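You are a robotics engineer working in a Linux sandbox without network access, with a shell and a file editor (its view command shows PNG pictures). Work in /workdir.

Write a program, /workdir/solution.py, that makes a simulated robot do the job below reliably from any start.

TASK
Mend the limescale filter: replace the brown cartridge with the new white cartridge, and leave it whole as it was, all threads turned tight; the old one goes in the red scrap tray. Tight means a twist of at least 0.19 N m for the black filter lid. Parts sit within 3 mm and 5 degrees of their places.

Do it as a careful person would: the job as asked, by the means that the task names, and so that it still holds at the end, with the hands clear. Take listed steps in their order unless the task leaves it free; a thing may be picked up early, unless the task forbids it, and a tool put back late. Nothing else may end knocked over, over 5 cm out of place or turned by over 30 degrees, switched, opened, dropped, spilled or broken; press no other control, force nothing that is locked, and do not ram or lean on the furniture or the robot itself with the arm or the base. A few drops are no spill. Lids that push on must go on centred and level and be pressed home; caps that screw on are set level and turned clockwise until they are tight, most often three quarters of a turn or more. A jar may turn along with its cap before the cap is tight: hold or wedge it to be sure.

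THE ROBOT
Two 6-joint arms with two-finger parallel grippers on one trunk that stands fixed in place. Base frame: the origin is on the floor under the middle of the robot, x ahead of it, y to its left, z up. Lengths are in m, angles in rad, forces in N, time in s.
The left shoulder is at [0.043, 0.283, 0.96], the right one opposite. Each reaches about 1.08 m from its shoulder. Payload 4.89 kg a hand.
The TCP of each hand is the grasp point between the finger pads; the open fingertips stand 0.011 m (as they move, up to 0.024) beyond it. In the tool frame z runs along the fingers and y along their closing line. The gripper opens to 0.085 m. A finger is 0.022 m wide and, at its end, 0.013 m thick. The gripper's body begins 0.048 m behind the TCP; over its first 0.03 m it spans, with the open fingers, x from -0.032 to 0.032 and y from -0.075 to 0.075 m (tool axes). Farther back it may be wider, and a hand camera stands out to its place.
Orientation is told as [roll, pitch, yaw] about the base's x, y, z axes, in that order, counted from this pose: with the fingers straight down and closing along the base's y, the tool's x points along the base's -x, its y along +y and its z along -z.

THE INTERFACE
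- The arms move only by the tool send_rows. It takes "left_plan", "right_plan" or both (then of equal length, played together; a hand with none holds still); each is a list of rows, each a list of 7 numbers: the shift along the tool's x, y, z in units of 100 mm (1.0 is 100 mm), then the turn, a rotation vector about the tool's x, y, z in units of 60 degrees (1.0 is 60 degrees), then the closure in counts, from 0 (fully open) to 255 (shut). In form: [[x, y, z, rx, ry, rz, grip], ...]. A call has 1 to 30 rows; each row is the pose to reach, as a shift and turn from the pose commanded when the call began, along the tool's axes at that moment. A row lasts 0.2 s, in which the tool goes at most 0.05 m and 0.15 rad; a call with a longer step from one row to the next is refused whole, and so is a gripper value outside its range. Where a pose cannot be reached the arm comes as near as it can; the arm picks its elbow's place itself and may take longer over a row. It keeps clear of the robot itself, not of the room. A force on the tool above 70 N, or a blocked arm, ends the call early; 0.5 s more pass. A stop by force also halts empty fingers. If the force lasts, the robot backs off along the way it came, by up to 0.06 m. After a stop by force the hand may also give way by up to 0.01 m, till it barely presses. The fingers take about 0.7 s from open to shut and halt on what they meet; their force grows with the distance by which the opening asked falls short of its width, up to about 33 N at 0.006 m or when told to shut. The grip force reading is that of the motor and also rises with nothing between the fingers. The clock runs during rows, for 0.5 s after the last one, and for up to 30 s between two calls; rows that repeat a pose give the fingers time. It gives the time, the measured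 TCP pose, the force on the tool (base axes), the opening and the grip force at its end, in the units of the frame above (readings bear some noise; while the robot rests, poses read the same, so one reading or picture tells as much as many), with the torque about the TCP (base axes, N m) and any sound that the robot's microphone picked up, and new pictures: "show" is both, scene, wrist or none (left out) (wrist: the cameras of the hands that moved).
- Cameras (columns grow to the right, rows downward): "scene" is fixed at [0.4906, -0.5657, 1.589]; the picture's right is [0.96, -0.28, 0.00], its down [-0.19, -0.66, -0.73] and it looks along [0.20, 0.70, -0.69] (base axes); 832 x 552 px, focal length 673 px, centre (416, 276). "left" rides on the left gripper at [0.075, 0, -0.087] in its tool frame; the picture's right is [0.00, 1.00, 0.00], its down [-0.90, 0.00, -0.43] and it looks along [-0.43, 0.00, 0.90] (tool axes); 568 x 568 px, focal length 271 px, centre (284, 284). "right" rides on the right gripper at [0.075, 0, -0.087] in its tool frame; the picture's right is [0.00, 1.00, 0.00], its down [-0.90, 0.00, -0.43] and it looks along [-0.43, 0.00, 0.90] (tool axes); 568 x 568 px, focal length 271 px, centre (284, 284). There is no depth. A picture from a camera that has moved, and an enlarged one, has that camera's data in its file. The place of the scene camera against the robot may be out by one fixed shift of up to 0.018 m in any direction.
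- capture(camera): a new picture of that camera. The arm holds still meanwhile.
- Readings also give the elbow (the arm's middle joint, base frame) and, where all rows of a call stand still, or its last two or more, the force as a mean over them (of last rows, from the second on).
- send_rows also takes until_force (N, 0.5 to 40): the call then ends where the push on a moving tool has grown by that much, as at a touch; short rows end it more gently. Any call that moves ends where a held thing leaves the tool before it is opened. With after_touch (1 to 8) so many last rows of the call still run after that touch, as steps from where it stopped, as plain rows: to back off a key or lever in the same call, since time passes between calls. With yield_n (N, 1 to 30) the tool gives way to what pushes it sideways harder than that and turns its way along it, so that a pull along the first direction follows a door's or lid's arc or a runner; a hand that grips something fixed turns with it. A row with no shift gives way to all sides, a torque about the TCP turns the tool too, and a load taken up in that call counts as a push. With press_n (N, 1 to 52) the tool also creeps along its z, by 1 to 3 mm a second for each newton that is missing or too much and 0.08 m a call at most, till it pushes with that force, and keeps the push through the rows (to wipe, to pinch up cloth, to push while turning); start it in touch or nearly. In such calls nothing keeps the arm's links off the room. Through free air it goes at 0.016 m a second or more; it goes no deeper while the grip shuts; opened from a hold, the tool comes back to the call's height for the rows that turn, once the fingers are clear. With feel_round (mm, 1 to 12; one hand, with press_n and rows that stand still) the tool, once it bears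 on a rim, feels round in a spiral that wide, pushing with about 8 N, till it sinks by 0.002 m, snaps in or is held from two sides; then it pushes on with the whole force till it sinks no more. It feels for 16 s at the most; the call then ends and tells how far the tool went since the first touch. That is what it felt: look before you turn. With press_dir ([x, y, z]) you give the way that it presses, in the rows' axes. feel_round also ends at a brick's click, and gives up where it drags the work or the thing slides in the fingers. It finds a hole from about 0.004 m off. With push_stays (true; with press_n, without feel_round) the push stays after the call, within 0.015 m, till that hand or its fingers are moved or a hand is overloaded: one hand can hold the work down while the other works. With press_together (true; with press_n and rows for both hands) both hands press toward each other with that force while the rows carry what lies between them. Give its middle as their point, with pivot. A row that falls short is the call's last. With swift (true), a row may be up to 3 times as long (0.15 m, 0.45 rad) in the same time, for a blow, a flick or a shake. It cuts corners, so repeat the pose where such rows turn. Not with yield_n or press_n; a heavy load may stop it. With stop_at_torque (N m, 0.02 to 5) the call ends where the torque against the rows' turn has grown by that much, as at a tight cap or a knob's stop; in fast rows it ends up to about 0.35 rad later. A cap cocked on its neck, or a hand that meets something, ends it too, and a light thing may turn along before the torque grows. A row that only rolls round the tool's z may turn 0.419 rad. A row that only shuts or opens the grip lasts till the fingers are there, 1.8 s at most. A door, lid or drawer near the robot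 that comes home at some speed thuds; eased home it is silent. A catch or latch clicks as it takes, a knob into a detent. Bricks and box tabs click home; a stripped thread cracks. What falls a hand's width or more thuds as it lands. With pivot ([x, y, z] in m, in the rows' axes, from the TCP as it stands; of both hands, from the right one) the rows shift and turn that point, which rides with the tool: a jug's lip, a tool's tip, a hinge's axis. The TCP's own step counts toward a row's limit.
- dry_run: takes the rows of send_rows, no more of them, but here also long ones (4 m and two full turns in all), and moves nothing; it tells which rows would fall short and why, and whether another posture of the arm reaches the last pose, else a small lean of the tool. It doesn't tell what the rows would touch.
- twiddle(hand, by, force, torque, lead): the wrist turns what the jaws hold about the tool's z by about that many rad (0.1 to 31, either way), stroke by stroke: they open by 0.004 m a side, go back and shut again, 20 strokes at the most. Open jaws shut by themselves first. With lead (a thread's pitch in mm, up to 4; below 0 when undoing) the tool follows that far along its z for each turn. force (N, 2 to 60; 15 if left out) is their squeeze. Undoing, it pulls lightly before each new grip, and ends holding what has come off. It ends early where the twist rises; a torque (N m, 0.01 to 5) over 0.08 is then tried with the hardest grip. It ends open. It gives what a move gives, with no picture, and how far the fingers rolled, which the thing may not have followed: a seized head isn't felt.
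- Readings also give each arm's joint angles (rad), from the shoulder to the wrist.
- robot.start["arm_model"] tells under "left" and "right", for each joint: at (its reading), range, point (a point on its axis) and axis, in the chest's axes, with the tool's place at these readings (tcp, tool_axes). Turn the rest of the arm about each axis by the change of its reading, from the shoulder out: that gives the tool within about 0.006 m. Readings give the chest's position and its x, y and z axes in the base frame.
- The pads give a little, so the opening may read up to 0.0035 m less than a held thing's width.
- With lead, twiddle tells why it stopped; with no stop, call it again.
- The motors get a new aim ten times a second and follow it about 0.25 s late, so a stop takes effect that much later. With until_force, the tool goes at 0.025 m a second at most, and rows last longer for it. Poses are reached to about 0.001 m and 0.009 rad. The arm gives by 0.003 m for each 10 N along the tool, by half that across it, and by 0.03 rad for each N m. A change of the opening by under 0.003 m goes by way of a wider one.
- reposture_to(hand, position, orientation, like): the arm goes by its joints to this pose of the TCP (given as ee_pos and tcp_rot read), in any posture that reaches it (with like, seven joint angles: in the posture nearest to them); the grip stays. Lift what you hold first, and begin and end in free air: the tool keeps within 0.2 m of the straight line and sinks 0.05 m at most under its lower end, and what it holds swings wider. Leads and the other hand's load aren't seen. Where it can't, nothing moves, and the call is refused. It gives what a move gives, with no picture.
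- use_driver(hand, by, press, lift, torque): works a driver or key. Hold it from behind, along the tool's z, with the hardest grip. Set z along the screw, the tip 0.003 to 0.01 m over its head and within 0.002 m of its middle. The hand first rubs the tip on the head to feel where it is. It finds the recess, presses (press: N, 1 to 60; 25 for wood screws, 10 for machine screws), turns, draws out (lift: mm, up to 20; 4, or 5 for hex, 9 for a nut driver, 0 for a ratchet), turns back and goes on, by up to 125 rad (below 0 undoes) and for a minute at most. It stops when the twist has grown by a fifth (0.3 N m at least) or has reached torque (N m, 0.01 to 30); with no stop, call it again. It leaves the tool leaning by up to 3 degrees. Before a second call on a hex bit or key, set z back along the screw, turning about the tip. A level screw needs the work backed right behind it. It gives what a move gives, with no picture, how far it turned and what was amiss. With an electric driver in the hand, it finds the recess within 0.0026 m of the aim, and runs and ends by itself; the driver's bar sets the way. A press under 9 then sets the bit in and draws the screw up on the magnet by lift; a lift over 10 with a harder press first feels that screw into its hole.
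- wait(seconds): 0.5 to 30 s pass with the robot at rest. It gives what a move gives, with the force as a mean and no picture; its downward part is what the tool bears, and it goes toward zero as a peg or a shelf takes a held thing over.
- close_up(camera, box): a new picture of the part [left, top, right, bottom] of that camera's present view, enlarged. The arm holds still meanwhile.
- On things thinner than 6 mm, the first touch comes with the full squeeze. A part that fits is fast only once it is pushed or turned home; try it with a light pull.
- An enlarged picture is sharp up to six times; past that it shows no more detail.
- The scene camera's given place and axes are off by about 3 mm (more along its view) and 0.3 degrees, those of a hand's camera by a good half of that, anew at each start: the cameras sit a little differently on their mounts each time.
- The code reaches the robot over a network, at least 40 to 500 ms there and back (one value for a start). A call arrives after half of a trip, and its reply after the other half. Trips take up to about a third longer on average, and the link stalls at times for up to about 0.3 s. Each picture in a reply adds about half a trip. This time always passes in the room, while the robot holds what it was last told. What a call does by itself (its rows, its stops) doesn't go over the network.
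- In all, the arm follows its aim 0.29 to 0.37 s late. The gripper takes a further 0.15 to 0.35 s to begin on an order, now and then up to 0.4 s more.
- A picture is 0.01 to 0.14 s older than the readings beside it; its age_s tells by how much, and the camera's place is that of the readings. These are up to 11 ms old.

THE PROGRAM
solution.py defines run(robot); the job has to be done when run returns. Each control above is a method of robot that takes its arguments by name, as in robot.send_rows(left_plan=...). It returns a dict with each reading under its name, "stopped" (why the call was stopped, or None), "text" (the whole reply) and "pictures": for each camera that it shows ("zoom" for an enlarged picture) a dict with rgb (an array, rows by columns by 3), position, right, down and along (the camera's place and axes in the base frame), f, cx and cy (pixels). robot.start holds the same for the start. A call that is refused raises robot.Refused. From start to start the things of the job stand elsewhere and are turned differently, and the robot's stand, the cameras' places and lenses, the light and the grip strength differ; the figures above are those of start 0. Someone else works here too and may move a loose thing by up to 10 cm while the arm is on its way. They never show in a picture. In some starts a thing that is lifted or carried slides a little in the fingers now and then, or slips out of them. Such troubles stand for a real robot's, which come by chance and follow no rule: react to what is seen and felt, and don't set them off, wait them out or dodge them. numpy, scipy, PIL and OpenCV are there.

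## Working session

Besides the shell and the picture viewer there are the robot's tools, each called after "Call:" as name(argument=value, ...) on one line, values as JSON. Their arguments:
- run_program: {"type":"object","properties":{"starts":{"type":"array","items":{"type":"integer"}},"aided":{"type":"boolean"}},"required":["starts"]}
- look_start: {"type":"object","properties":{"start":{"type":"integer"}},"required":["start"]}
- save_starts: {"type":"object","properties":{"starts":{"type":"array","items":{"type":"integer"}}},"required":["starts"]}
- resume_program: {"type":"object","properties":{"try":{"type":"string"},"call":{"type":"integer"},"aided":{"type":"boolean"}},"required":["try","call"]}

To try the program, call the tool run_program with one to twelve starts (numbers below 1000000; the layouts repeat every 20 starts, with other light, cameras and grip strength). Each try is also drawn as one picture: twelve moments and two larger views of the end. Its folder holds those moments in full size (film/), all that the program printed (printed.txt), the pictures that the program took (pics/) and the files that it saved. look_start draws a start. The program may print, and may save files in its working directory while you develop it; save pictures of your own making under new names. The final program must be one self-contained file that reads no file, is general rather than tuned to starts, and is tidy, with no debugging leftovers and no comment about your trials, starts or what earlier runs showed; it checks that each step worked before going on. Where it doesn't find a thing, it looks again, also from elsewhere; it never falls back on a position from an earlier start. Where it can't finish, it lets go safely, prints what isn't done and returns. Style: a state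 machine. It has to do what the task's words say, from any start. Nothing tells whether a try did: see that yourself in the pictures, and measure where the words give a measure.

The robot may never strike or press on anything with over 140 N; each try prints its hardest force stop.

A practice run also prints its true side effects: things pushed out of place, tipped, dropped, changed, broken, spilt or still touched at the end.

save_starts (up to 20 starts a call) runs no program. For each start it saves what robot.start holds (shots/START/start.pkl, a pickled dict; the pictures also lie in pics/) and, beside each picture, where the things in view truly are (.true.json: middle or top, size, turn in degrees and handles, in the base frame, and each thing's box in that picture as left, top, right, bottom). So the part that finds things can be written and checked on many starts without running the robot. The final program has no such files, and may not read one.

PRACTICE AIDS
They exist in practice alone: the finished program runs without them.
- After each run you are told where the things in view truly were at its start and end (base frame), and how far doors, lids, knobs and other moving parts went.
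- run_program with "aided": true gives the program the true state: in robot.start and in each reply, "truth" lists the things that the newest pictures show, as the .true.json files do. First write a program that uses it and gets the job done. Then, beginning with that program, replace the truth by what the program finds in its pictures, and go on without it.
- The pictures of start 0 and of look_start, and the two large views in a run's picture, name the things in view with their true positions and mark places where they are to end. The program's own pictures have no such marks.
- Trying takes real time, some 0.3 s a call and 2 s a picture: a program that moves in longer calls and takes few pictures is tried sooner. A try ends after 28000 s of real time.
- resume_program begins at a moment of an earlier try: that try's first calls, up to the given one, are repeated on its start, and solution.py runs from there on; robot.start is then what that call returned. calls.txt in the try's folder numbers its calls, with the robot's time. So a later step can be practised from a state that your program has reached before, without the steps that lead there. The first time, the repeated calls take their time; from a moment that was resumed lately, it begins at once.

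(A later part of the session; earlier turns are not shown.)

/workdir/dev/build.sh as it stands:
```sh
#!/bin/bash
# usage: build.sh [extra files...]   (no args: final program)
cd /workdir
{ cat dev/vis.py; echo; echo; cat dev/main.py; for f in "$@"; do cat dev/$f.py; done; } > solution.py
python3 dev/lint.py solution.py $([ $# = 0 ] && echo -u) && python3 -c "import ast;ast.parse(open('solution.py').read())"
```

```bash
cd /workdir; cat dev/vis.py
```

```text
"""Replaces the cartridge of a limescale filter and screws its lid tight again.

The hand cameras find each part by fitting its outline to their pictures. A state machine
does one step at a time and looks at the housing after each to decide what comes next.
"""

from dataclasses import dataclass, replace
from enum import Enum, auto
from itertools import combinations, count, product

import cv2
import numpy as np
from scipy.spatial.transform import Rotation

UP = np.array([0.0, 0.0, 1.0])

# A shape is a stack of convex round sections: (colour, [(radius, height), ...]).
HOUSING = (
    ("blue", ((0.036, 0.013), (0.036, 0.028))),
    ("blue", ((0.0315, 0.028), (0.0315, 0.074))),
    ("blue", ((0.027, 0.074), (0.027, 0.091), (0.026, 0.095))),
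)
LID = (
    ("dark", ((0.028, 0.0),)),
    ("dark", ((0.033, 0.0), (0.033, 0.020), (0.028, 0.022))),
    ("dark", ((0.028, 0.022), (0.026, 0.047), (0.025, 0.050))),
    ("light", ((0.025, 0.050),)),
)
CARTRIDGE = (
    ("dark", ((0.0205, 0.0), (0.0205, 0.014))),
    (None, ((0.020, 0.014), (0.020, 0.085))),
    ("green", ((0.0207, 0.085), (0.0207, 0.093), (0.0185, 0.095))),
)
HELD_CARTRIDGE = (
    ("light", ((0.0192, 0.014), (0.0192, 0.016))),
    (None, ((0.020, 0.017), (0.020, 0.085))),
    CARTRIDGE[2],
)
RIM = 0.095
LID_SEAT = 0.077
CARTRIDGE_SEAT = 0.025
THREAD = 0.008
PITCH = 0.0027


def raised(shape, by):
    return tuple((colour, tuple((r, h + by) for r, h in rings)) for colour, rings in shape)


CLOSED = HOUSING[:2] + raised(LID[1:], LID_SEAT)
LOOSE = HOUSING[:2] + raised(LID[1:], LID_SEAT + THREAD)
LOADED = HOUSING + raised(((None, ((0.02, 0.07), (0.02, 0.085))), CARTRIDGE[2]), CARTRIDGE_SEAT)


def unit(v):
    return v / np.maximum(np.linalg.norm(v, axis=-1, keepdims=True), 1e-12)


def heading(angle):
    return np.array([np.cos(angle), np.sin(angle), 0.0])


def apart(one, other):
    return np.linalg.norm(one[..., :2] - other[..., :2], axis=-1)


def tool_axes(rpy):
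    return Rotation.from_euler("xyz", rpy).as_matrix() * [-1, 1, -1]


def fingertip(opening):
    return 0.024 - 0.013 * (opening / 0.085) ** 2.3


class View:
    """A hand camera's picture, with the camera's place and the part that the gripper hides."""

    def __init__(self, picture, tcp, axes, opening, mount):
        self.rgb = cv2.GaussianBlur(np.asarray(picture["rgb"], np.float32), (0, 0), 0.7)
        self.position = tcp + axes @ mount
        self.axes = np.array([picture["right"], picture["down"], picture["along"]])
        self.focal = picture["f"]
        self.centre = np.array([picture["cx"], picture["cy"]]) - 0.5
        self.tool = axes
        self.shades = {}
        self.clear = np.ones(self.rgb.shape[:2], np.float32)
        half, tip = opening / 2, fingertip(opening)
        blocks = [[(0.018, y, z) for y in (-0.06, 0.06) for z in (-0.07, -0.049)]]
        for side in (-1, 1):
            pad = [(0.0125, side * (half + y), tip + z) for y in (-0.0015, 0.011) for z in (0.002, -0.04)]
            links = [(0.02, side * y, z) for y, z in ((0.012, -0.06), (half + 0.05, -0.06), (half + 0.03, -0.025))]
            blocks += [pad, pad[1::2] + links]
        for block in blocks:
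            corners = np.vstack([block, np.multiply(block, [-1, 1, 1])])
            hull = cv2.convexHull(self.project(tcp + corners @ axes.T).astype(np.int32))
            cv2.fillConvexPoly(self.clear, hull, 0)
        self.clear[[0, -1]] = self.clear[:, [0, -1]] = 0

    def project(self, points):
        local = (points - self.position) @ self.axes.T
        return self.centre + self.focal * local[..., :2] / np.maximum(local[..., 2:], 0.005)

    def ray(self, pixels):
        flat = (pixels - self.centre) / self.focal
        return unit(flat @ self.axes[:2] + self.axes[2])

    def on_level(self, pixels, z):
        ray = self.ray(pixels)
        return self.position + ray * (z - self.position[2]) / np.minimum(ray[..., 2:], -0.05)

    def shade(self, colour):
        """A picture that is the brighter the more a pixel has of the colour."""
        if colour not in self.shades:
            r, g, b = cv2.split(self.rgb)
            value = np.maximum(np.maximum(r, g), b) + 8
            self.shades[colour] = {
                "green": lambda: (g - np.maximum(r, b)) / value,
                "blue": lambda: (b - np.maximum(r, 2 * g - b)) / value,
                "red": lambda: (r - g - 2 * np.abs(g - b)) / value,
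                "brown": lambda: (r - b) / value,
                "vivid": lambda: (value - 8 - np.minimum(np.minimum(r, g), b)) / value,
                "dark": lambda: -np.log(value),
                "light": lambda: np.log(value),
            }[colour]()
        return self.shades[colour]

    def sample(self, image, points):
        pixels = self.project(points).astype(np.float32)
        grid = pixels.reshape(len(pixels), -1, 2)
        values = cv2.remap(image, grid, None, cv2.INTER_LINEAR, borderMode=cv2.BORDER_REPLICATE)
        return values.reshape(pixels.shape[:-1])

    def blobs(self, colour, least):
        mask = ((self.shade(colour) > least) & (self.clear > 0)).astype(np.uint8)
        contours, _ = cv2.findContours(mask, cv2.RETR_EXTERNAL, cv2.CHAIN_APPROX_NONE)
        return [c[:, 0].astype(float) for c in contours if cv2.contourArea(c) > 12]


@dataclass
class Part:
    """A round part: its shape, the middle of its foot, its axis and how well pictures bear it out."""

    shape: tuple
    foot: np.ndarray
    axis: np.ndarray
    support: float = 0.0

    @property
    def height(self):
        return self.shape[-1][1][-1][1]

    @property
    def middle(self):
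        return self.foot + self.axis * self.height / 2

    @property
    def tilt(self):
        return np.arccos(np.clip(self.axis[2], -1, 1))

    @property
    def lowest(self):
        rings = [ring for _, section in self.shape for ring in section]
        return self.foot[2] + min(h * self.axis[2] - r * np.sin(self.tilt) for r, h in rings)

    def circle(self):
        across = unit(np.cross(self.axis, [0.6, 0.64, 0.48]))
        turn = np.linspace(0, 2 * np.pi, 40, endpoint=False)[:, None]
        return np.cos(turn) * across + np.sin(turn) * np.cross(self.axis, across)

    def outline(self, view, spacing=0.004):
        """Per section: its colour, the visible points of its outline and their outward normals."""
        circle = self.circle()
        eye = (view.position - self.foot) @ self.axis
        hulls = []
        for _, rings in self.shape:
            points = np.vstack([self.foot + self.axis * h + circle * r for r, h in rings])
            pixels = view.project(points).astype(np.float32)
            order = cv2.convexHull(pixels, returnPoints=False)[:, 0]
            hulls.append((points[order], pixels[order]))
        edges = []
        for i, (colour, rings) in enumerate(self.shape):
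            if colour is None or len(hulls[i][0]) < 3:
                continue
            loop = np.vstack([hulls[i][0], hulls[i][0][:1]])
            sight = unit(loop - view.position)
            run = np.r_[0, np.cumsum(np.linalg.norm(np.diff(sight, axis=0), axis=1))]
            at = np.arange(0, run[-1], spacing / np.linalg.norm(loop[0] - view.position))
            k = np.searchsorted(run, at, "right") - 1
            step = loop[k + 1] - loop[k]
            points = loop[k] + step * ((at - run[k]) / (run[k + 1] - run[k]))[:, None]
            normals = unit(np.cross(step, points - view.position))
            keep = np.ones(len(points), bool)
            probes = view.project(points + normals * 0.0015)
            if len(rings) == 1:
                facing = eye < 0 if i == 0 else eye > self.height
                keep &= facing & np.any([inside(pixels, probes) for _, pixels in hulls], axis=0)
            for j, (other, others) in enumerate(self.shape):
                in_front = (j > i) == (eye > (rings[-1][1] if j > i else rings[0][1]))
                if j != i and min(len(rings), len(others)) > 1 and (other == colour or in_front):
                    keep &= ~inside(hulls[j][1], probes)
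            edges.append((colour, points[keep], normals[keep]))
        return edges


def inside(hull, pixels):
    sides = np.roll(hull, -1, axis=0) - hull
    to = pixels[:, None] - hull
    return (sides[:, 0] * to[..., 1] - sides[:, 1] * to[..., 0] >= 0).all(axis=1)


CONTRAST = {"green": 0.25, "blue": 0.25, "dark": 0.2, "light": 0.15}


def agreement(part, views, moves, blur):
    """How well the outline lies on edges of its colour after each small move (shift, turn)."""
    total, seen, whole = np.zeros(len(moves)), 0, 1
    for view in views:
        gap = max(blur, 0.0007, 1.2 * np.linalg.norm(part.middle - view.position) / view.focal)
        edges = part.outline(view)
        whole = max(whole, sum(len(points) for _, points, _ in edges))
        for colour, points, normals in edges:
            clear = view.sample(view.clear, points) > 0.99 if len(points) else []
            if np.any(clear):
                points, normals = points[clear], normals[clear]
                moved = points + moves[:, None, :3] + np.cross(moves[:, None, 3:], points - part.middle)
                shade = view.shade(colour)
                step = view.sample(shade, moved - normals * gap) - view.sample(shade, moved + normals * gap)
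                total += np.tanh(step / CONTRAST[colour]).sum(axis=1)
                seen += len(points)
    return total / max(seen, 0.85 * whole)


def fit(part, views, shift, rise=0.0, turn=0.0, rounds=7):
    """Moves a part onto its outline in the views, by about as much as shift, rise and turn allow."""
    dice = np.random.default_rng(0)
    prior = np.array([shift, shift, rise, turn, turn, turn])
    spread, gone = np.eye(6), np.zeros(6)
    for _ in range(rounds):
        steps = dice.standard_normal((240, 6)) @ spread.T
        steps[0] = 0
        blur = 0.3 * np.linalg.norm(spread[:2] * shift, 2)
        score = agreement(part, views, steps * prior, blur) - 0.006 * ((gone + steps) ** 2) @ (prior > 0)
        best = steps[np.argsort(-score)[:16]]
        step = np.average(best, axis=0, weights=1 / np.arange(1, 17))
        spread = np.linalg.cholesky(0.8 * np.cov(best.T) + 0.12 * spread @ spread.T)
        gone += step
        axis = Rotation.from_rotvec(step[3:] * turn).apply(part.axis)
        part = Part(part.shape, part.middle + step[:3] * prior[:3] - axis * part.height / 2, axis)
    part.support = agreement(part, views, np.zeros((1, 6)), 0)[0]
    return part


def best_fit(guesses, views, shift, rise, turn):
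    """Tries every guess briefly and the most promising ones in full."""
    brief = sorted((fit(g, views, shift, 0, turn / 2, 3) for g in guesses), key=lambda part: -part.support)
    return max((fit(g, views, shift / 2, rise, turn, 8) for g in brief[:3]), key=lambda part: part.support)


def resting(shape, point, height, axis, level):
    """The part on the given level whose axis has the point at that height from its foot."""
    part = Part(shape, point - axis * height, axis)
    part.foot = part.foot + UP * (level - part.lowest)
    return part


def find_closed_filter(views):
    """The closed filter at whatever height, from blue patches that two views share."""
    rays = [[view.ray(blob.mean(axis=0)) for blob in view.blobs("blue", 0.25)] for view in views]
    guesses = []
    for (one, firsts), (two, seconds) in combinations(zip(views, rays), 2):
        for pair in ((a, b) for a in firsts for b in seconds):
            lengths = np.linalg.lstsq(np.c_[pair[0], -pair[1]], two.position - one.position, rcond=None)[0]
            a, b = one.position + lengths[0] * pair[0], two.position + lengths[1] * pair[1]
            if lengths.min() > 0.1 and np.linalg.norm(a - b) < 0.03:
                guesses.append(fit(Part(CLOSED, (a + b) / 2 - UP * 0.02, UP), views, 0.012, 0.02, 0, 4))
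    return best_fit(guesses, views, 0.006, 0.006, 0) if guesses else None


def find_filter(views, near, rise):
    """The filter round a known place, in the shape that it now has."""
    blobs = [view.on_level(blob.mean(axis=0), near[2] + 0.04) for view in views for blob in view.blobs("blue", 0.25)]
    places = [near] + [blob - UP * 0.04 for blob in blobs if apart(blob, near) < 0.25]
    shapes = (HOUSING, LOADED, CLOSED, LOOSE)
    rough = best_fit([Part(shape, place, UP) for place in places for shape in shapes[::2]], views, 0.01, rise, 0)
    return max((fit(Part(shape, rough.foot, UP), views, 0.003, rise) for shape in shapes), key=lambda part: part.support)


def find_cartridges(views, level):
    """Cartridges in any attitude, each found from its green cap."""
    found = []
    for view in views:
        for blob in view.blobs("green", 0.18):
            rays = view.ray(blob)
            sight = unit(rays.mean(axis=0))
            cap = view.position + sight * 0.041 / np.sqrt(2 - 2 * (rays @ rays.T).min())
            known = any(np.linalg.norm(np.cross(part.foot + part.axis * 0.09 - cap, sight)) < 0.015 for part in found)
            if known or not level - 0.1 < cap[2] < level + 0.2:
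                continue
            long_way = np.linalg.eigh(np.cov(view.on_level(blob, level)[:, :2].T))[1][:, 1]
            turns = np.arctan2(long_way[1], long_way[0]) + np.arange(16) * np.pi / 8
            guesses = [Part(CARTRIDGE, cap - UP * 0.09, UP)]
            for axis in [UP, -UP] + [heading(turn) for turn in turns]:
                z = resting(CARTRIDGE, cap, 0.09, axis, level + 0.003).foot[2] + axis[2] * 0.09
                guesses.append(Part(CARTRIDGE, view.on_level(blob.mean(axis=0), z) - axis * 0.09, axis))
            part = best_fit(guesses, views, 0.005, 0.005, 0.14)
            beyond = np.linalg.norm(np.cross(rays, part.foot + part.axis * 0.09 - view.position), axis=1) > 0.027
            if part.support > 0.4 and beyond.mean() < 0.1:
                found.append(part)
    return sorted(found, key=lambda part: -part.support)


def brownness(part, views):
    """How brown the pleats under a cartridge's cap are."""
    circle = part.circle()
    values = []
    for view in views:
        facing = circle[circle @ unit(view.position - part.middle) > 0]
        facing = facing[np.argsort(-facing @ (view.position - part.middle))[:9]]
        points = np.vstack([part.foot + part.axis * (part.height - d) + facing * 0.02 for d in (0.015, 0.019, 0.023)])
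        values += list(view.sample(view.shade("brown"), points)[view.sample(view.clear, points) > 0.99])
    return np.median(values) if values else np.nan


def blackness(part, views):
    """The share of a part's surface that is colourless and darker than most of the picture."""
    circle = part.circle()
    points = np.vstack([part.middle + circle * r + part.axis * h for r in (0.008, 0.02) for h in (-0.018, 0, 0.018)])
    black = []
    for view in views:
        usual = np.median(view.shade("light")[view.clear > 0])
        plain = (view.sample(view.shade("light"), points) < usual) & (view.sample(view.shade("vivid"), points) < 0.3)
        black += list(plain[view.sample(view.clear, points) > 0.99])
    return np.mean(black) if black else 0.0


def top_view(view, image, centre, z, span, cell):
    """The image as seen from straight above on the level z, and the place of each of its cells."""
    steps = np.arange(-span, span + cell / 2, cell)
    places = np.stack(np.meshgrid(centre[0] + steps, centre[1] + steps, [z], indexing="ij"), -1)[:, :, 0]
    return view.sample(image, places), places


def find_lids(views, level, centre, span):
    """Lids in any attitude, each found from a dark round patch."""
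    axes = [UP, -UP] + [heading(a) * 0.97 - UP * 0.24 for a in np.arange(8) * np.pi / 4]
    seeds = []
    for view in views:
        dark, places = top_view(view, view.shade("dark"), centre, level + 0.028, span, 0.003)
        clear, _ = top_view(view, view.clear, centre, level + 0.028, span, 0.003)
        dark = cv2.GaussianBlur(dark, (0, 0), 0.8)
        roundness = 0
        for way in (heading(a)[:2] for a in np.arange(16) * np.pi / 8):
            inner, outer = (np.roll(dark, np.rint(way * r).astype(int), (0, 1)) for r in (8, 13))
            roundness = roundness + np.tanh((inner - outer) / 0.15) / 16
        roundness *= cv2.erode(clear, np.ones((13, 13))) > 0.99
        peaks = (roundness == cv2.dilate(roundness, np.ones((13, 13)))) & (roundness > 0.4)
        seeds += zip(roundness[peaks], places[peaks])
    found = []
    for _, place in sorted(seeds, key=lambda seed: -seed[0]):
        if len(found) < 5 and all(np.linalg.norm(place - part.middle) > 0.025 for part in found):
            guesses = [resting(LID, place, 0.025, unit(axis), level + 0.002) for axis in axes]
            lid = best_fit(guesses, views, 0.007, 0.003, 0.15)
            lid.support *= blackness(lid, views)
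            found.append(lid)
    return sorted(found, key=lambda part: -part.support)


def find_tray(views, level):
    """The corners of the red tray's rim, from the view that shows most of it."""
    best, most = None, 0.012
    for view in views:
        for blob in view.blobs("red", 0.22):
            rim = view.on_level(blob, level + 0.035)[:, :2].astype(np.float32)
            box, area = cv2.minAreaRect(rim), cv2.contourArea(cv2.convexHull(rim))
            if area > most and 0.11 < min(box[1]) and max(box[1]) < 0.23:
                best, most = cv2.boxPoints(box), area
    return best


def free_room(views, housing):
    """Places on the counter round the housing, and how far each is from anything else."""
    span, cell = 0.6, 0.004
    edges, seen = [], []
    for view in views:
        colour, places = top_view(view, view.shade("vivid"), housing, housing[2], span, cell)
        light, _ = top_view(view, cv2.GaussianBlur(view.shade("light"), (0, 0), 0.8), housing, housing[2], span, cell)
        clear, _ = top_view(view, view.clear, housing, housing[2], span, cell)
        sharp = np.abs(light - cv2.GaussianBlur(light, (0, 0), 1.5))
        edges.append(cv2.dilate(((sharp > 0.035) | (colour > 0.35)).astype(np.uint8), np.ones((3, 3))) > 0)
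        seen.append(clear > 0.99)
    taken = np.all(np.array(edges) | ~np.array(seen), axis=0)
    ahead = places[:, 0, 0]
    front = ahead[(taken.mean(axis=1) > 0.85) & (ahead < housing[0] - 0.05)].max(initial=housing[0] - 0.25)
    taken[ahead <= front] = True
    taken[np.linalg.norm(places - housing, axis=2) < 0.085] = True
    room = cv2.distanceTransform(np.pad(~taken, 1).astype(np.uint8), cv2.DIST_L2, 5)[1:-1, 1:-1] * cell
    return places, room
```

```bash
cd /workdir; sed -n 1,470p dev/main.py
```

```text
class Setback(Exception):
    """A step went wrong; the job can go on after a fresh look."""


class Unfinished(Exception):
    """The job can't be completed."""


@dataclass
class Pose:
    """A place of the TCP, the hand's heading and how far its fingers lean forward along it."""

    position: np.ndarray
    yaw: float
    lean: float = 0.0

    @property
    def axes(self):
        return tool_axes([0.0, -self.lean, self.yaw])

    def shifted(self, by):
        return replace(self, position=self.position + by)

    def at_height(self, z):
        return self.shifted(UP * (z - self.position[2]))

    def toward(self, goal, share):
        ends = (self.position, goal.position), (self.yaw, goal.yaw), (self.lean, goal.lean)
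        return Pose(*(start + share * (end - start) for start, end in ends))


def eased(rows):
    """The shares of a way of so many full-speed rows, with a soft start and end."""
    for number in count(max(1, int(np.ceil(rows)))):
        k = np.arange(1, number + 1)
        speed = np.minimum(1, np.minimum(k / 2, k[::-1] / 3))
        if speed.sum() >= rows:
            return np.r_[np.cumsum(speed) / speed.sum(), 1, 1]


def in_hand(part, position, axes):
    """A part in the frame of the tool whose jaws have centred it."""
    centred = np.array([1.0, 0.0, 1.0])
    return Part(part.shape, (part.foot - position) @ axes * centred, unit(part.axis @ axes * centred))


OPEN = 0.085
LEAST_SLACK = 0.003


class Hand:
    """One arm with its gripper and camera."""

    def __init__(self, robot, side):
        self.robot, self.side = robot, side
        self.sign = 1 if side == "left" else -1
        self.shoulder = np.add(robot.start["chest position"], robot.start["arm_model"][side]["point"][0])
        self.mount = np.array([0.075, 0.0, -0.087])
        self.calibrated = False
        self.closure = 0
        self.load = None
        self.read(robot.start, adopt=True)

    def read(self, reply, adopt):
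        """Takes in the readings and, where told, adopts the measured pose as the commanded one."""
        readings = {key.split("_", 1)[1]: value for key, value in reply.items() if key.startswith(self.side + "_")}
        self.tcp, self.axes = np.array(readings["ee_pos"]), tool_axes(readings["tcp_rot"])
        self.opening = readings["grip_width"]
        self.force = np.array(readings.get("mean force", readings["ft_force"]))
        self.moment = np.array(readings["moment"])
        if adopt:
            _, pitch, yaw = readings["tcp_rot"]
            turns = round((self.radial(self.tcp) + self.sign * readings["joint angles"][6] - yaw) / (2 * np.pi))
            self.aim, self.aim_axes = Pose(self.tcp, yaw + 2 * np.pi * turns, -pitch), self.axes

    @property
    def twist(self):
        return abs(self.moment[2])

    @property
    def holding(self):
        """The held part in the base frame."""
        return Part(self.load.shape, self.tcp + self.axes @ self.load.foot, self.axes @ self.load.axis)

    def radial(self, point):
        """The heading of the arm when it reaches over the point."""
        way = (point - self.shoulder)[:2]
        return np.arctan2(way[1], way[0]) + self.sign * np.arcsin(0.134 / max(np.linalg.norm(way), 0.2))

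    def slack(self, position, axes):
        """How much farther the arm could stretch at this pose."""
        centre = position - 0.242 * axes[:, 2]
        ahead = heading(self.radial(centre))
        wrist = centre - 0.1 * unit(np.cross(np.cross(ahead, UP), axes[:, 2])) - self.shoulder
        return 0.817 - np.hypot(wrist @ ahead, wrist[2])

    def outward_tilt(self, pose):
        """The least outward tilt of the fingers that brings a pose within reach."""
        hinge = np.cross(heading(self.radial(pose.position)), UP)
        for angle in np.arange(0, 0.9, 0.01):
            if self.slack(pose.position, Rotation.from_rotvec(hinge * angle).as_matrix() @ pose.axes) >= LEAST_SLACK:
                return hinge * angle
        raise Setback("a place is out of reach")

    def send(self, steps, show="none", **limits):
        """Plays (shift, turn) steps in the tool's axes. Only the given limits may stop them."""
        rows = [[*map(float, np.r_[shift * 10, turn * 3 / np.pi]), self.closure] for shift, turn in steps]
        reply = self.robot.send_rows(**{f"{self.side}_plan": rows}, show=show, **limits)
        stop = reply["stopped"] or ""
        self.read(reply, adopt=bool(stop))
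        if self.load and (self.opening < 0.03 or "left the tool" in stop):
            self.load = None
            raise Setback("the part slipped out of the fingers")
        if stop and not (limits and "asked" in stop):
            raise Setback(stop)
        return reply

    def move(self, goal, step=0.045, **limits):
        """Goes straight to a pose and tells whether a touch stopped it."""
        start, knots = self.aim, np.linspace(0, 1, 4)
        way = goal.position - start.position
        tilts = [Rotation.from_matrix(self.aim_axes @ start.axes.T).as_rotvec()]
        tilts = np.array(tilts + [self.outward_tilt(start.toward(goal, knot)) for knot in knots[1:]])

        def pose_at(share):
            pose = start.toward(goal, share)
            tilt = Rotation.from_rotvec([np.interp(share, knots, part) for part in tilts.T])
            return pose, tilt.as_matrix() @ pose.axes

        angle = np.hypot(goal.yaw - start.yaw, goal.lean - start.lean)
        angle += 3 * np.linalg.norm(np.diff(tilts, axis=0), axis=1).max()
        shares = eased(max(np.linalg.norm(way) / step, angle / 0.14))
        for leg in np.array_split(shares, np.ceil(len(shares) / 22)):
            to_tool = self.aim_axes.T
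            steps = [
                (to_tool @ (pose.position - self.aim.position), Rotation.from_matrix(to_tool @ axes).as_rotvec())
                for pose, axes in map(pose_at, leg)
            ]
            if self.send(steps, **limits)["stopped"]:
                self.aim, self.aim_axes = pose_at((self.tcp - start.position) @ way / (way @ way))
                return True
            self.aim, self.aim_axes = pose_at(leg[-1])
        return False

    def feel(self, goal, step=0.005):
        """Goes slowly toward a pose and tells whether it touched something."""
        return self.move(goal, step, until_force=5)

    def spin(self, angle, sink=0.0, step=0.41, **limits):
        """Rolls the upright hand clockwise while it sinks, and tells whether a limit stopped it."""
        shift, turn = np.array([0.0, 0.0, sink]), np.array([0.0, 0.0, angle])
        if self.send([(shift * share, turn * share) for share in eased(abs(angle) / step)], **limits)["stopped"]:
            return True
        self.aim = Pose(self.aim.position + self.aim_axes @ shift, self.aim.yaw - angle, self.aim.lean)
        self.aim_axes = self.aim_axes @ Rotation.from_rotvec(turn).as_matrix()
        return False

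    def rest(self, rows=1, show="none"):
        return self.send([(np.zeros(3), np.zeros(3))] * rows, show)

    def open(self, width=OPEN):
        self.load = None
        closure = round(255 * (1 - min(width / OPEN, 1)))
        if closure != self.closure:
            self.closure = closure
            self.rest()

    def clasp(self, width):
        self.open(0.0)
        if abs(self.opening - width) > 0.005:
            raise Setback("the fingers missed the part")

    def contact(self, z):
        """Where on the level z the held part bears, told by force and torque under a light push."""
        self.move(self.aim.shifted(-UP * 0.003), 0.002)
        readings = []
        for _ in range(3):
            self.rest(3)
            readings.append((self.force, self.moment))
        force, moment = np.mean(readings, axis=0)
        down = UP * (z - self.tcp[2])
        return self.tcp + down + np.cross(UP, moment - np.cross(down, force)) / max(force[2], 1.0)

    def look(self):
        picture = self.rest(show="wrist")["pictures"][self.side]
        return View(picture, self.tcp, self.axes, self.opening, self.mount)

    def park(self):
        home = Pose(self.shoulder + [0.44, 0.0, 0.19], 0.0)
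        if np.linalg.norm(self.aim.position - home.position) > 0.01:
            self.move(home)


UPRIGHT = 0.12
INVERTED = 2.3
LYING = {CARTRIDGE: np.pi / 2, LID: 1.81}
SHAPES = {"black lid": LID, "brown cartridge": CARTRIDGE, "white cartridge": CARTRIDGE}
COVER, OLD, NEW = SHAPES
SWING = 2.45
TIGHT = 0.3
TURNS = (0, 0.5, -0.5, 1, -1, 1.5, -1.5)
LEANS = (0, 0.1, 0.2, 0.3, 0.45, 0.6, -0.2, -0.45, -0.65, -0.8, -0.9, -1.0)

# The hand as balls (x, y, z, radius) in the tool's frame: fingertips, knuckles, body, camera, wrist.
HAND_BALLS = np.array(
    [[0, side * 0.04, 0.006, 0.012] for side in (-1, 1)]
    + [[0, side * 0.055, -0.03, 0.02] for side in (-1, 1)]
    + [[0, side * 0.045, -0.065, 0.033] for side in (-1, 1)]
    + [[0.075, 0, -0.087, 0.035], [0, 0, -0.15, 0.045], [0, 0, -0.24, 0.06]]
)


def grip_on(part):
    """The point of a part that the middle of the pads is to meet, and the part's width there."""
    if part.shape == CARTRIDGE:
        depth, width = 0.008 + 0.012 * np.sin(part.tilt), 0.041
    else:
        depth, width = 0.015, 0.0536 if part.tilt < INVERTED else 0.066
    return part.foot + part.axis * (part.height - depth if part.tilt < INVERTED else depth), width


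def grasps(hand, part):
    """The poses that grip a part with the jaws square to its axis."""
    if np.sin(part.tilt) < UPRIGHT:
        yaws = hand.radial(part.middle) + np.array(TURNS + (2.3, -2.3))
    else:
        yaws = np.arctan2(part.axis[1], part.axis[0]) + np.pi * np.arange(-1, 2)
    for yaw, lean in product(yaws, LEANS):
        pose = Pose(grip_on(part)[0], yaw, lean)
        yield pose.shifted(-0.01 * pose.axes[:, 2])


def releases(hand, load, goal):
    """The poses that put a held part at its goal."""
    tilt_in_hand = np.arctan2(-load.axis[0], -load.axis[2])
    turns = TURNS
    if goal.pointing is not None:
        turns = [goal.pointing - (tilt_in_hand < 0) * np.copysign(np.pi, goal.pointing)]
    for turn in turns:
        pose = Pose(goal.place, hand.radial(goal.place) + turn, tilt_in_hand - np.copysign(goal.tilt, tilt_in_hand))
        part = resting(load.shape, goal.place, load.height / 2, pose.axes @ load.axis, goal.place[2])
        yield replace(pose, position=part.foot - pose.axes @ load.foot)


def refit(part, views):
    """Measures a part anew near its known pose; one that is nearly upright counts as upright."""
    if part.tilt > UPRIGHT:
        part = fit(part, views, 0.004, 0.003, 0.08, 9)
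    if part.tilt <= UPRIGHT:
        part = fit(Part(part.shape, part.middle - UP * part.height / 2, UP), views, 0.004, 0.003, 0, 9)
    return part


@dataclass
class Goal:
    """Where a part is to rest, at what tilt and, if it matters, how its top points from the arm's heading."""

    place: np.ndarray
    tilt: float = 0.0
    pointing: float = None


class State(Enum):
    SURVEY = auto()
    GAUGE = auto()
    INSPECT = auto()
    UNSCREW = auto()
    TAKE_OUT = auto()
    SCRAP_OLD = auto()
    INSERT_NEW = auto()
    FIT_LID = auto()
    TIGHTEN = auto()
    RECOVER = auto()
    WITHDRAW = auto()
    END = auto()


class Job:
    """The state machine: each state's method does its step and returns the next state."""

    def __init__(self, robot):
        self.refused = robot.Refused
        self.hands = [Hand(robot, "left"), Hand(robot, "right")]
        self.hand = self.hands[1]
        self.filter = self.tray = self.occupant = self.carried = self.goal = None
        self.parts = {}
        self.views = []
        self.bad_spots = []
        self.visits = dict.fromkeys(State, 0)
        self.gauged = self.scrapped = self.swapped = self.tight = False

    @property
    def level(self):
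        return self.filter.foot[2]

    def step(self, state):
        self.visits[state] += 1
        try:
            if self.visits[state] > {State.INSPECT: 30, State.RECOVER: 14}.get(state, 8):
                raise Unfinished("the step keeps failing")
            return getattr(self, state.name.lower())()
        except (Setback, self.refused) as trouble:
            print(f"{state.name}: {trouble}")
            return state if state is State.WITHDRAW else State.RECOVER
        except Unfinished as reason:
            print(f"{state.name}: giving up, as {reason}")
            return State.END if state is State.WITHDRAW else State.WITHDRAW

    def report(self):
        steps = (
            (self.scrapped, "the brown cartridge is not in the red tray"),
            (self.swapped, "the white cartridge is not in the filter"),
            (self.tight, "the lid is not screwed tight again"),
        )
        undone = "; ".join(words for done, words in steps if not done)
        return f"Not done: {undone}." if undone else "Done: cartridge replaced, lid tight, old cartridge in the red tray."

    # States

    def survey(self):
        for views in self.overviews():
            found = find_closed_filter(views)
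            if found and found.support > 0.6:
                self.filter = found
                self.parts = {NEW: part for part in self.candidates(NEW, views, found.foot, 0.7)[:1]}
                self.tray = find_tray(views, self.level)
                return State.GAUGE
        raise Unfinished("the filter is nowhere to be seen")

    def gauge(self):
        """Finds the counter's height by touching the lid with shut fingers."""
        self.use(self.nearest(self.filter.foot))
        self.view_filter()
        hand, height = self.hand, self.filter.height + fingertip(0.0)
        hand.open(0.0)
        if not hand.feel(Pose(self.filter.foot + UP * (height - 0.012), hand.aim.yaw), 0.002):
            raise Setback("the fingers missed the lid")
        self.filter.foot[2] = hand.tcp[2] - height
        self.gauged = True
        self.rise()
        hand.open()
        return State.INSPECT

    def inspect(self):
        """Looks at the filter and picks the next step from what is in and on it."""
        self.use(self.hand)
        self.occupant = self.find_occupant(self.view_filter())
        part = self.parts.get(self.occupant)
        if self.occupant == COVER:
            gap = part.foot[2] - self.level - LID_SEAT - (0 if self.tight else THREAD)
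            if not self.swapped or gap > 0.0035 or part.tilt > UPRIGHT:
                return State.UNSCREW
            return State.WITHDRAW if self.tight else State.TIGHTEN
        self.swapped = self.occupant == NEW and part.foot[2] - self.level - CARTRIDGE_SEAT < 0.0035
        if part and not self.swapped:
            return State.TAKE_OUT
        if not self.scrapped:
            return State.SCRAP_OLD
        return State.FIT_LID if self.swapped else State.INSERT_NEW

    def unscrew(self):
        """Each stroke rises a little more than the thread: once nothing pulls back, the lid is off."""
        self.tight = self.swapped = False
        hand, width = self.reach_for_lid(-SWING)
        lid, pull = self.parts[COVER].foot - hand.tcp, 0.0025
        for _ in range(7):
            hand.clasp(width)
            hand.spin(-2 * SWING, -PITCH * SWING / np.pi - pull)
            if hand.force[2] > -3.5:
                self.lift(COVER, Part(LID, hand.tcp + lid, UP))
                self.put_down(Goal(self.free_spot(hand.tcp)))
                return State.INSPECT
            hand.open(width + 0.018)
            hand.spin(2 * SWING, pull)
        raise Setback("the lid doesn't come off")

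    def take_out(self):
        """Takes the old cartridge to the tray, or a new one that didn't seat to the counter."""
        if self.occupant == OLD:
            self.pick(OLD, Goal(self.tray_middle()))
            self.put_in_tray()
            return State.SCRAP_OLD
        self.pick(NEW, Goal(self.free_spot(self.filter.foot)))
        self.put_down(self.goal)
        return State.INSPECT

    def scrap_old(self):
        """Sees that the old cartridge is in the tray, and brings it there if not."""
        part, view = self.examine(OLD)
        rim = find_tray([view], self.level)
        self.tray = self.tray if rim is None else rim
        middle = self.tray_middle()
        if cv2.pointPolygonTest(self.tray, tuple(part.middle[:2]), True) > 0.02 and part.lowest < self.level + 0.015:
            self.scrapped = True
            return State.INSPECT
        self.pick(OLD, Goal(middle, np.pi / 2 * round(part.tilt / (np.pi / 2))))
        self.put_in_tray()
        return State.SCRAP_OLD

    def insert_new(self):
        if not self.stands(NEW):
            return State.INSERT_NEW
        seated = self.bring_over_housing(NEW, CARTRIDGE_SEAT)
        self.enter_bore(seated)
        self.set_down(seated.toward(self.hand.aim, 0.5).at_height(seated.position[2]), 0.012)
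        return State.INSPECT

    def fit_lid(self):
        if not self.stands(COVER):
            return State.FIT_LID
        self.set_down(self.bring_over_housing(COVER, LID_SEAT + THREAD), 0.012)
        return State.INSPECT

    def tighten(self):
        """Turns the lid in long strokes till it bites, then in small steps till it is tight."""
        hand, width = self.reach_for_lid(SWING - 0.1)
        start, stroke = hand.aim, 2 * SWING - 0.2
        for _ in range(7):
            hand.clasp(width)
            bites = hand.spin(stroke, PITCH * stroke / (2 * np.pi) + 0.001, 0.2, stop_at_torque=0.15)
            while (bites or hand.twist > 0.1) and not self.tight and hand.aim.yaw > start.yaw - stroke - 0.55:
                bites = hand.spin(0.04)
                self.tight = hand.twist >= TIGHT
            height = hand.tcp[2]
            hand.open(width + 0.018)
            if self.tight:
                self.rise()
                hand.open()
                return State.INSPECT
            hand.spin(hand.aim.yaw - start.yaw, hand.aim.position[2] - height)
        return State.UNSCREW

    def recover(self):
        """Frees the hand; a part that fell is first looked for under the place where it was lost."""
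        hand = self.hand
        if hand.load:
            self.put_down(Goal(self.free_spot(hand.tcp), self.goal.tilt))
        elif self.filter:
            if self.carried:
                self.parts[self.carried] = resting(SHAPES[self.carried], hand.tcp, 0, UP, self.level)
            hand.open(max(hand.opening + 0.02, 0.06))
            self.rise()
        self.carried = None
        hand.open()
        return State.INSPECT if self.gauged else State.SURVEY

    def withdraw(self):
        self.recover()
        for hand in self.hands:
            hand.park()
        return State.END

    # Looking

    def overviews(self):
        """Yields a growing set of views of the counter, each time from other places."""
        self.views = []
        stations = (0.6, 0.19, 0.22, 0.0, 0.3), (0.68, 0.02, 0.2, 0.6, 0.2), (0.5, 0.2, 0.3, -0.5, 0.55)
        for ahead, inward, height, yaw, lean in stations:
            for hand in sorted(self.hands, key=lambda hand: hand is not self.hand):
                hand.move(Pose(hand.shoulder + [ahead, -hand.sign * inward, height], hand.sign * yaw, lean))
                self.views.append(hand.look())
            yield self.views

    def hover(self, point, turn=0.0):
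        """A view of a point from close above."""
        self.travel(Pose(point, self.hand.radial(point) + turn))
        return self.hand.look()

    def view_filter(self):
```

```bash
cd /workdir; sed -n 470,800p dev/main.py; cat dev/harness.py; ls runs/009_start18
```

```text
    def view_filter(self):
        """Looks at the filter from close above, wherever it has got to."""
        rise = 0.0 if self.hand.calibrated else 0.003
        for _ in range(4):
            known = self.filter.foot
            view = self.hover(known)
            seen = find_filter([view], known, rise)
            close = seen.support > 0.35
            if not close:
                found = (find_filter(views, known, rise) for views in self.overviews())
                seen = next((part for part in found if part.support > 0.45), None)
                if seen is None:
                    raise Unfinished("the filter is nowhere to be seen")
                self.clear_way()
            if self.gauged:
                seen.foot[2] = known[2]
            self.filter = seen
            if close and apart(seen.foot, known) < 0.02:
                return view
        raise Setback("the filter can't be made out")

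    def calibrate(self):
        """Finds where the hand's camera sits on its mount, from two sides of the filter."""
        views = [self.view_filter(), self.hover(self.filter.foot, -SWING)]
        fits = [fit(self.filter, [view], 0.004, 0.003, rounds=9) for view in views]
        model = np.vstack([np.c_[np.eye(3)[:, :2], -view.tool] for view in views])
        seen = np.concatenate([part.foot - UP * self.level for part in fits])
        place, offset = np.split(np.linalg.lstsq(model, seen, rcond=None)[0], [2])
        if min(part.support for part in fits) < 0.35 or np.linalg.norm(offset) > 0.012:
            raise Setback("the two views of the filter disagree")
        self.filter.foot[:2] = place
        self.hand.mount = self.hand.mount + offset
        self.hand.calibrated = True

    def find_occupant(self, view):
        """The part that is topmost on or in the housing, if any."""
        foot = self.filter.foot
        caps = [Part(CARTRIDGE[1:], foot + UP * (CARTRIDGE_SEAT + h), UP) for h in (0, 0.012, 0.025, 0.04, 0.06)]
        cap = best_fit(caps, [view], 0.003, 0.006, 0)
        if cap.support > 0.55:
            name = OLD if brownness(cap, [view]) > 0.25 else NEW
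            self.parts[name] = replace(cap, shape=CARTRIDGE)
            return name
        lids = [Part(LID, foot + UP * (LID_SEAT + h), UP) for h in (0, THREAD, 0.018, 0.03, 0.043)]
        lid = best_fit(lids, [view], 0.003, 0.004, 0.06)
        if lid.support * blackness(lid, [view]) > 0.5:
            self.parts[COVER] = refit(lid, [view])
            return COVER
        return None

    def candidates(self, name, views, near, span):
        """What may be the named part within a span of a place, the likeliest first."""
        if name == COVER:
            found = [part for part in find_lids(views, self.level, near, span) if part.support > 0.45]
        else:
            found = find_cartridges(views, self.level)
            found = [part for part in found if (brownness(part, views) > 0.25) == (name == OLD)]
        return [
            part
            for part in found
            if apart(part.middle, near) < span
            and -0.012 < part.lowest - self.level < 0.11
            and apart(part.middle, self.nearest(part.middle).shoulder) < 1.0
        ]

    def guesses(self, name):
        """Yields where a part may be and whether it was last seen there."""
        if name in self.parts:
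            yield self.parts.pop(name), True
        for views in self.overviews():
            for part in self.candidates(name, views, self.filter.foot, 0.6)[:3]:
                yield part, False

    def examine(self, name):
        """Finds a loose part and measures it from close above."""
        for guess, known in self.guesses(name):
            within_sight = apart(guess.middle, self.hand.shoulder) < 0.93
            self.use(self.hand if within_sight else self.nearest(guess.middle))
            views = [self.hover(guess.middle)]
            part = refit(guess, views)
            if not known or part.support < 0.55:
                views.append(self.hover(guess.middle, 1.8))
                found = self.candidates(name, views, guess.middle, 0.17)
                if not found:
                    continue
                views[0] = self.hover(found[0].middle)
                part = refit(found[0], views)
            self.parts[name] = part
            return part, views[0]
        raise Unfinished(f"the {name} is nowhere to be seen")

    def tray_middle(self):
        if self.tray is None:
            rims = (find_tray(views, self.level) for views in self.overviews())
            self.tray = next((rim for rim in rims if rim is not None), None)
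            self.clear_way()
        if self.tray is None:
            raise Unfinished("the red tray is nowhere to be seen")
        return np.r_[self.tray.mean(axis=0), self.level + 0.004]

    # Planning

    def nearest(self, point):
        return min(self.hands, key=lambda hand: apart(point, hand.shoulder))

    def travel_height(self, load):
        return self.level + (0.212 if load and load.shape == CARTRIDGE else 0.185)

    def obstacles(self, name):
        """All that the hand is to keep clear of while it handles the named part, as balls."""
        around = [part for other, part in self.parts.items() if other != name] + [self.filter]
        balls = [[*(part.foot + part.axis * h), r] for part in around for _, rings in part.shape for r, h in rings]
        balls.append([*self.filter.foot, 0.07])
        if self.tray is not None:
            sides = np.linspace(self.tray, np.roll(self.tray, 1, axis=0), 9).reshape(-1, 2)
            balls += [[x, y, self.level + 0.025, 0.01] for x, y in sides]
        return np.array(balls)

    def strain(self, hand, pose, part, obstacles):
        """How awkward a pose is; infinite where the arm can't go straight down to it."""
        axes, turn = pose.axes, abs(pose.yaw - hand.radial(pose.position))
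        centres = pose.position + HAND_BALLS[:, :3] @ axes.T
        if turn > 2.6 or not -1.05 < pose.lean < 0.95 or centres[-1, 0] > max(pose.position[0], self.filter.foot[0]) + 0.03:
            return np.inf
        slack = min(hand.slack(pose.at_height(z).position, axes) for z in (pose.position[2], self.travel_height(part)))
        if slack < LEAST_SLACK:
            return np.inf
        gaps = np.linalg.norm(centres[:, None] - obstacles[:, :3], axis=2) - HAND_BALLS[:, 3:] - obstacles[:, 3]
        gap = min(gaps.min(), (centres[:, 2] - HAND_BALLS[:, 3] - self.level)[2:].min())
        return abs(pose.lean) + pose.lean**2 + 0.1 * turn + 10 * max(0.02 - slack, 0) + 60 * max(0.008 - gap, 0)

    def plan(self, name, goal):
        """The hand and grasp that best take a part up and bring it to its goal, if any can."""
        part, obstacles = self.parts[name], self.obstacles(name)
        best, least = None, np.inf
        for hand in self.hands:
            for grasp in grasps(hand, part):
                cost = self.strain(hand, grasp, part, obstacles) + 0.1 * (hand is not self.hand)
                if cost < least:
                    poses = releases(hand, in_hand(part, grasp.position, grasp.axes), goal)
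                    cost += min(self.strain(hand, pose, part, obstacles) for pose in poses)
                if cost < least:
                    best, least = (hand, grasp), cost
        return best

    def best_release(self, goal):
        hand, obstacles = self.hand, self.obstacles(self.carried)
        self.goal = goal
        return min(releases(hand, hand.load, goal), key=lambda pose: self.strain(hand, pose, hand.load, obstacles))

    def free_spot(self, near):
        """A clear place on the counter within the working hand's reach."""
        foot = self.filter.foot
        places, room = free_room(self.views, foot)
        wanted = (room > 0.036) & (apart(places, foot) > 0.14) & (places[..., 0] < foot[0] + 0.03)
        wanted &= apart(places, self.hand.shoulder) < 0.84
        for part in self.parts.values():
            wanted &= apart(places, part.middle) > 0.12
        for spot in self.bad_spots:
            wanted &= apart(places, spot) > 0.05
        if not wanted.any():
            raise Unfinished("there is no free place on the counter")
        cost = apart(places, near) + 15 * np.maximum(0.055 - room, 0)
        return places[wanted][np.argmin(cost[wanted])]

    # Handling

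    def clear_way(self):
        for hand in self.hands:
            if hand is not self.hand:
                hand.park()

    def use(self, hand):
        """Makes a hand the working one, with the other out of its way."""
        self.hand = hand
        self.clear_way()
        if self.gauged and not hand.calibrated:
            self.calibrate()

    def rise(self):
        hand, height = self.hand, self.travel_height(self.hand.load)
        if hand.aim.position[2] < height - 0.002:
            hand.move(hand.aim.at_height(height), 0.025)

    def travel(self, pose):
        """Goes over everything on the counter to the place above a pose."""
        self.rise()
        self.hand.move(pose.at_height(self.travel_height(self.hand.load)))

    def reach_for_lid(self, turn):
        """Brings the open hand round the lid on the housing, wound up for a stroke."""
        hand = self.nearest(self.filter.foot)
        if hand is not self.hand:
            self.use(hand)
            self.view_filter()
        lid = self.parts[COVER]
        lid.foot[:2] = self.filter.foot[:2]
        point, width = grip_on(lid)
        grasp = Pose(point + UP * 0.01, hand.radial(point) + turn)
        self.travel(grasp)
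        if hand.feel(grasp):
            raise Setback("the fingers met the lid")
        if fit(lid, [hand.look()], 0.002, 0.001).support < 0.45:
            raise Setback("the filter has moved")
        return hand, width

    def pick(self, name, *goals):
        """Takes up a part for the first of the goals that a hand can bring it to."""
        for self.goal in goals:
            plan = self.plan(name, self.goal)
            if plan:
                break
        else:
            raise Unfinished(f"the {name} is out of reach")
        (hand, grasp), part = plan, self.parts[name]
        width = grip_on(part)[1]
        self.use(hand)
        self.travel(grasp)
        hand.open(width + 0.028)
        if hand.feel(grasp):
            raise Setback(f"the fingers met something at the {name}")
        visible = part.shape[1:] if name == self.occupant else part.shape
        seen = fit(replace(part, shape=visible), [hand.look()], 0.003, 0.001)
        if seen.support < 0.45 or apart(seen.foot, part.foot) > 0.006:
            raise Setback(f"the {name} has moved")
        hand.clasp(width)
        self.lift(name, replace(part, foot=(part.foot + seen.foot) / 2))

    def lift(self, name, part):
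        hand = self.hand
        del self.parts[name]
        self.carried, self.occupant = name, None
        hand.load = in_hand(part, hand.tcp, hand.axes)
        if hand.move(hand.aim.shifted(UP * 0.03), 0.004, until_force=10):
            hand.load = None
            raise Setback(f"the {name} is stuck")
        self.rise()

    def set_down(self, pose, leeway):
        """Lowers the held part till it bears, and lets go only where that is as expected."""
        hand = self.hand
        touched = hand.feel(pose.shifted(UP * 0.02)) or hand.feel(pose.shifted(-UP * 0.01), 0.0025)
        if not touched or hand.tcp[2] - pose.position[2] > leeway:
            raise Setback(f"the {self.carried} didn't come to rest where it should")
        self.parts[self.carried] = hand.holding
        self.carried = None
        hand.open(hand.opening + 0.028)
        self.rise()
        hand.open()

    def put_down(self, goal):
        pose = self.best_release(goal)
        self.travel(pose)
        self.bad_spots.append(goal.place)
        self.set_down(pose, 0.022)
        self.bad_spots.pop()

    def put_in_tray(self):
        for _ in range(3):
            pose = self.best_release(replace(self.goal, place=self.tray_middle()))
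            self.travel(pose)
            self.tray = find_tray([self.hand.look()], self.level)
            if self.tray is None:
                break
            if apart(self.tray_middle(), self.goal.place) < 0.02:
                return self.set_down(pose, 0.022)
        raise Setback("the red tray has moved")

    def stands(self, name):
        """Tells whether a part stands upright; if not, takes it one move nearer to that."""
        part, _ = self.examine(name)
        if part.tilt <= UPRIGHT:
            return True
        spot, lying = self.free_spot(part.middle), LYING[part.shape]
        if part.tilt > INVERTED:
            self.pick(name, Goal(spot, lying), Goal(spot, np.pi))
        else:
            self.pick(name, Goal(spot), Goal(spot, lying, np.copysign(2.3, spot[1] - self.filter.foot[1])))
        self.put_down(self.goal)
        return False

    def bring_over_housing(self, name, seat):
        """Carries a part over the housing, sees how it sits in the fingers and gives the pose that seats it."""
        self.pick(name, Goal(self.filter.foot + UP * seat))
        hand = self.hand
        self.travel(self.best_release(Goal(self.filter.foot + UP * seat)))
        view = hand.look()
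        body = fit(replace(self.filter, shape=HOUSING[:2]), [view], 0.003)
        if body.support < 0.22 or apart(body.foot, self.filter.foot) > 0.004:
            raise Setback("the filter has moved")
        held = fit(replace(hand.holding, shape=HELD_CARTRIDGE if name == NEW else LID), [view], 0.002, 0.004, 0.04, 10)
        hand.load = in_hand(replace(held, shape=SHAPES[name]), hand.tcp, hand.axes)
        if held.support < 0.3 or held.tilt > 0.2:
            raise Setback(f"the {name} sits askew in the fingers")
        pose = self.best_release(self.goal)
        self.travel(pose)
        return pose

    def enter_bore(self, seated):
        """Leads the held cartridge's foot past the rim, stepping away from wherever it bears on it."""
        hand, mouth = self.hand, self.filter.foot + UP * RIM
        at_rim = seated.position[2] + RIM - CARTRIDGE_SEAT
        hand.feel(seated.at_height(at_rim + 0.006))
        for _ in range(3):
            if apart(hand.holding.foot, mouth) > 0.0007:
                hand.move(hand.aim.shifted((mouth - hand.holding.foot) * [1, 1, 0]))
        for _ in range(8):
            if not hand.feel(hand.aim.at_height(at_rim - 0.014), 0.002):
                return
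            away = unit(mouth - hand.contact(mouth[2]))
            hand.move(hand.aim.shifted(UP * 0.007))
            hand.move(hand.aim.shifted(away * 0.002))
        raise Setback("the cartridge doesn't find the bore")


def run(robot):
    job, state = Job(robot), State.SURVEY
    while state is not State.END:
        state = job.step(state)
    print(job.report())


# ---------------- dev harness ----------------
import time as _time, traceback as _tb, builtins as _b
_log = open('log.txt', 'w'); _W = {}; _T = [0.0]
np.set_printoptions(precision=4, suppress=True, linewidth=250)
def L(*a): _b.print(*a, file=_log, flush=True)
def print(*a): L('PRINT', *a); _b.print(*a)
_SN = {HOUSING: 'empty', LOADED: 'loaded', CLOSED: 'closed', LOOSE: 'loose', LID: 'lid', CARTRIDGE: 'cart', CARTRIDGE[1:]: 'cap', HELD_CARTRIDGE: 'cap', HOUSING[:2]: 'body', LID[1:]: 'lidtop'}
def _P(p):
    if p is None: return 'None'
    n = _SN.get(p.shape, '?'); s = '%s foot %s tilt %.2f hd %.2f sup %.2f' % (n, p.foot, p.tilt, np.arctan2(p.axis[1], p.axis[0]), p.support)
    names = {'lid': ['black filter lid'], 'cart': ['white cartridge', 'brown cartridge'], 'cap': ['white cartridge', 'brown cartridge']}.get(n, ['limescale filter housing'])
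    es = [(p.middle if n in ('lid', 'cart', 'cap') else p.foot + UP * 0.047) - _W[k]['centre'] for k in names if k in _W]
    if es: s += ' ERR %s' % np.round(min(es, key=np.linalg.norm) * 1e3, 1)
    return s
def _truth(o):
    t = [x for x in o.get('truth', []) if 'centre' in x and any(k in x['name'] for k in ('cartridge', 'housing', 'filter lid', 'scrap'))]
    ch = [x for x in t if x['name'] not in _W or np.abs(np.subtract(_W[x['name']]['centre'], x['centre'])).max() > 0.0005 or _W[x['name']]['tilt'] != x['tilt']]
    for x in t: _W[x['name']] = x
    if ch: L('       T', [(x['name'][:5], x['centre'], x['yaw'], x['tilt']) for x in ch])
class _R:
    def __init__(s, r): s.r = r; s.start = r.start; s.Refused = r.Refused; s.n = 0; _truth(r.start)
    def send_rows(s, **k):
        o = s.r.send_rows(**k); h = 'left' if 'left_plan' in k else 'right'; s.n += 1; _T[0] = o['time_s']
        rows = k[h + '_plan']
        L('    #%d %s t%.0f n%d g%d' % (s.n, h[0], o['time_s'], len(rows), rows[-1][6]), o[h + '_ee_pos'], o[h + '_tcp_rot'], 'F', o.get(h + '_mean force', o[h + '_ft_force']), 'Mz', o[h + '_moment'][2], 'w', o[h + '_grip_width'], 'q', o[h + '_joint angles'][3::3], 'PIC' if o.get('pictures') else '', 'STOP ' + o['stopped'][:90] if o['stopped'] else '', *[l for l in o['text'].split('\n') if 'sound' in l or 'hear' in l])
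        _truth(o); return o
def _show(x):
    if isinstance(x, Part): return _P(x)
    if isinstance(x, Pose): return 'Pose(%s %.2f %.2f)' % (x.position, x.yaw, x.lean)
    if isinstance(x, Goal): return 'Goal(%s %.2f %s)' % (x.place, x.tilt, x.pointing)
    if isinstance(x, Hand): return x.side
    if isinstance(x, (tuple, list)): return '[' + ', '.join(_show(y) for y in x) + ']'
    if isinstance(x, View): return 'view'
    return str(x).replace('\n', '')
def _wrap(cls, name, after=None):
    f = getattr(cls, name)
    def g(s, *a, **k):
        if name == 'step': L('==', a[0].name, 't%.0f' % _T[0])
        t = _time.process_time(); r = f(s, *a, **k)
        if name != 'step': L('  %s%s -> %s' % (name, _show(a), _show(r)), after(s) if after else '', '(%.1fs)' % (_time.process_time() - t))
        return r
    setattr(cls, name, g)
for _n in ('step', 'examine', 'candidates', 'plan', 'best_release', 'free_spot', 'tray_middle'): _wrap(Job, _n)
_wrap(Job, 'view_filter', lambda s: _P(s.filter)); _wrap(Job, 'gauge', lambda s: s.level); _wrap(Job, 'survey', lambda s: _P(s.filter))
_wrap(Job, 'calibrate', lambda s: (s.hand.mount - [0.075, 0, -0.087]) * 1e3)
_wrap(Job, 'find_occupant', lambda s: [_P(p) for p in s.parts.values() if apart(p.foot, s.filter.foot) < 0.03]); _wrap(Hand, 'contact')
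_wrap(Job, 'lift', lambda s: 'load %s' % s.hand.load.foot)
_fit = fit
def fit(*a, **k):
    import sys
    p = _fit(*a, **k); who = sys._getframe(1).f_code.co_name
    if who in ('pick', 'bring_over_housing', 'reach_for_lid'): L('  fit in', who, _P(p), 'moved', np.round((p.foot - a[0].foot) * 1e3, 1))
    return p
_run = run
def run(robot):
    try: _run(_R(robot))
    except Exception: L(_tb.format_exc()); _b.print(_tb.format_exc()[-900:])
    _b.print('t %.0f' % _T[0])
_move = Hand.move
def _mv(s, *a, **k):
    r = _move(s, *a, **k)
    if not r: L('       e', np.round((s.tcp - s.aim.position) * 1e3, 1), np.round(Rotation.from_matrix(s.axes @ s.aim_axes.T).as_rotvec() * 1e3))
    return r
Hand.move = _mv
calls.txt
film
film.png
log.txt
pics
printed.txt
solution.py
```

```bash
cd /workdir; dev/build.sh harness; wc -l solution.py; ls -la runs/009_start18; cat runs/009_start18/printed.txt | head -20
```

```text
lint done
1254 solution.py
total 1812
drwxr-xr-x  4 agent agent    4096 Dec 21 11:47 .
drwxr-xr-x 32 agent agent    4096 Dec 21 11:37 ..
-rw-r--r--  1 agent agent    3635 Jan  1  1970 calls.txt
drwxr-xr-x  2 agent agent    4096 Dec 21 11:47 film
-rw-r--r--  1 agent agent 1762663 Jan  1  1970 film.png
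-rw-r--r--  1 agent agent    9279 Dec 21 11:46 log.txt
drwxr-xr-x  2 agent agent    4096 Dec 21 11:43 pics
-rw-r--r--  1 agent agent       0 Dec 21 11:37 printed.txt
-rw-r--r--  1 agent agent   53365 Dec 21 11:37 solution.py
```

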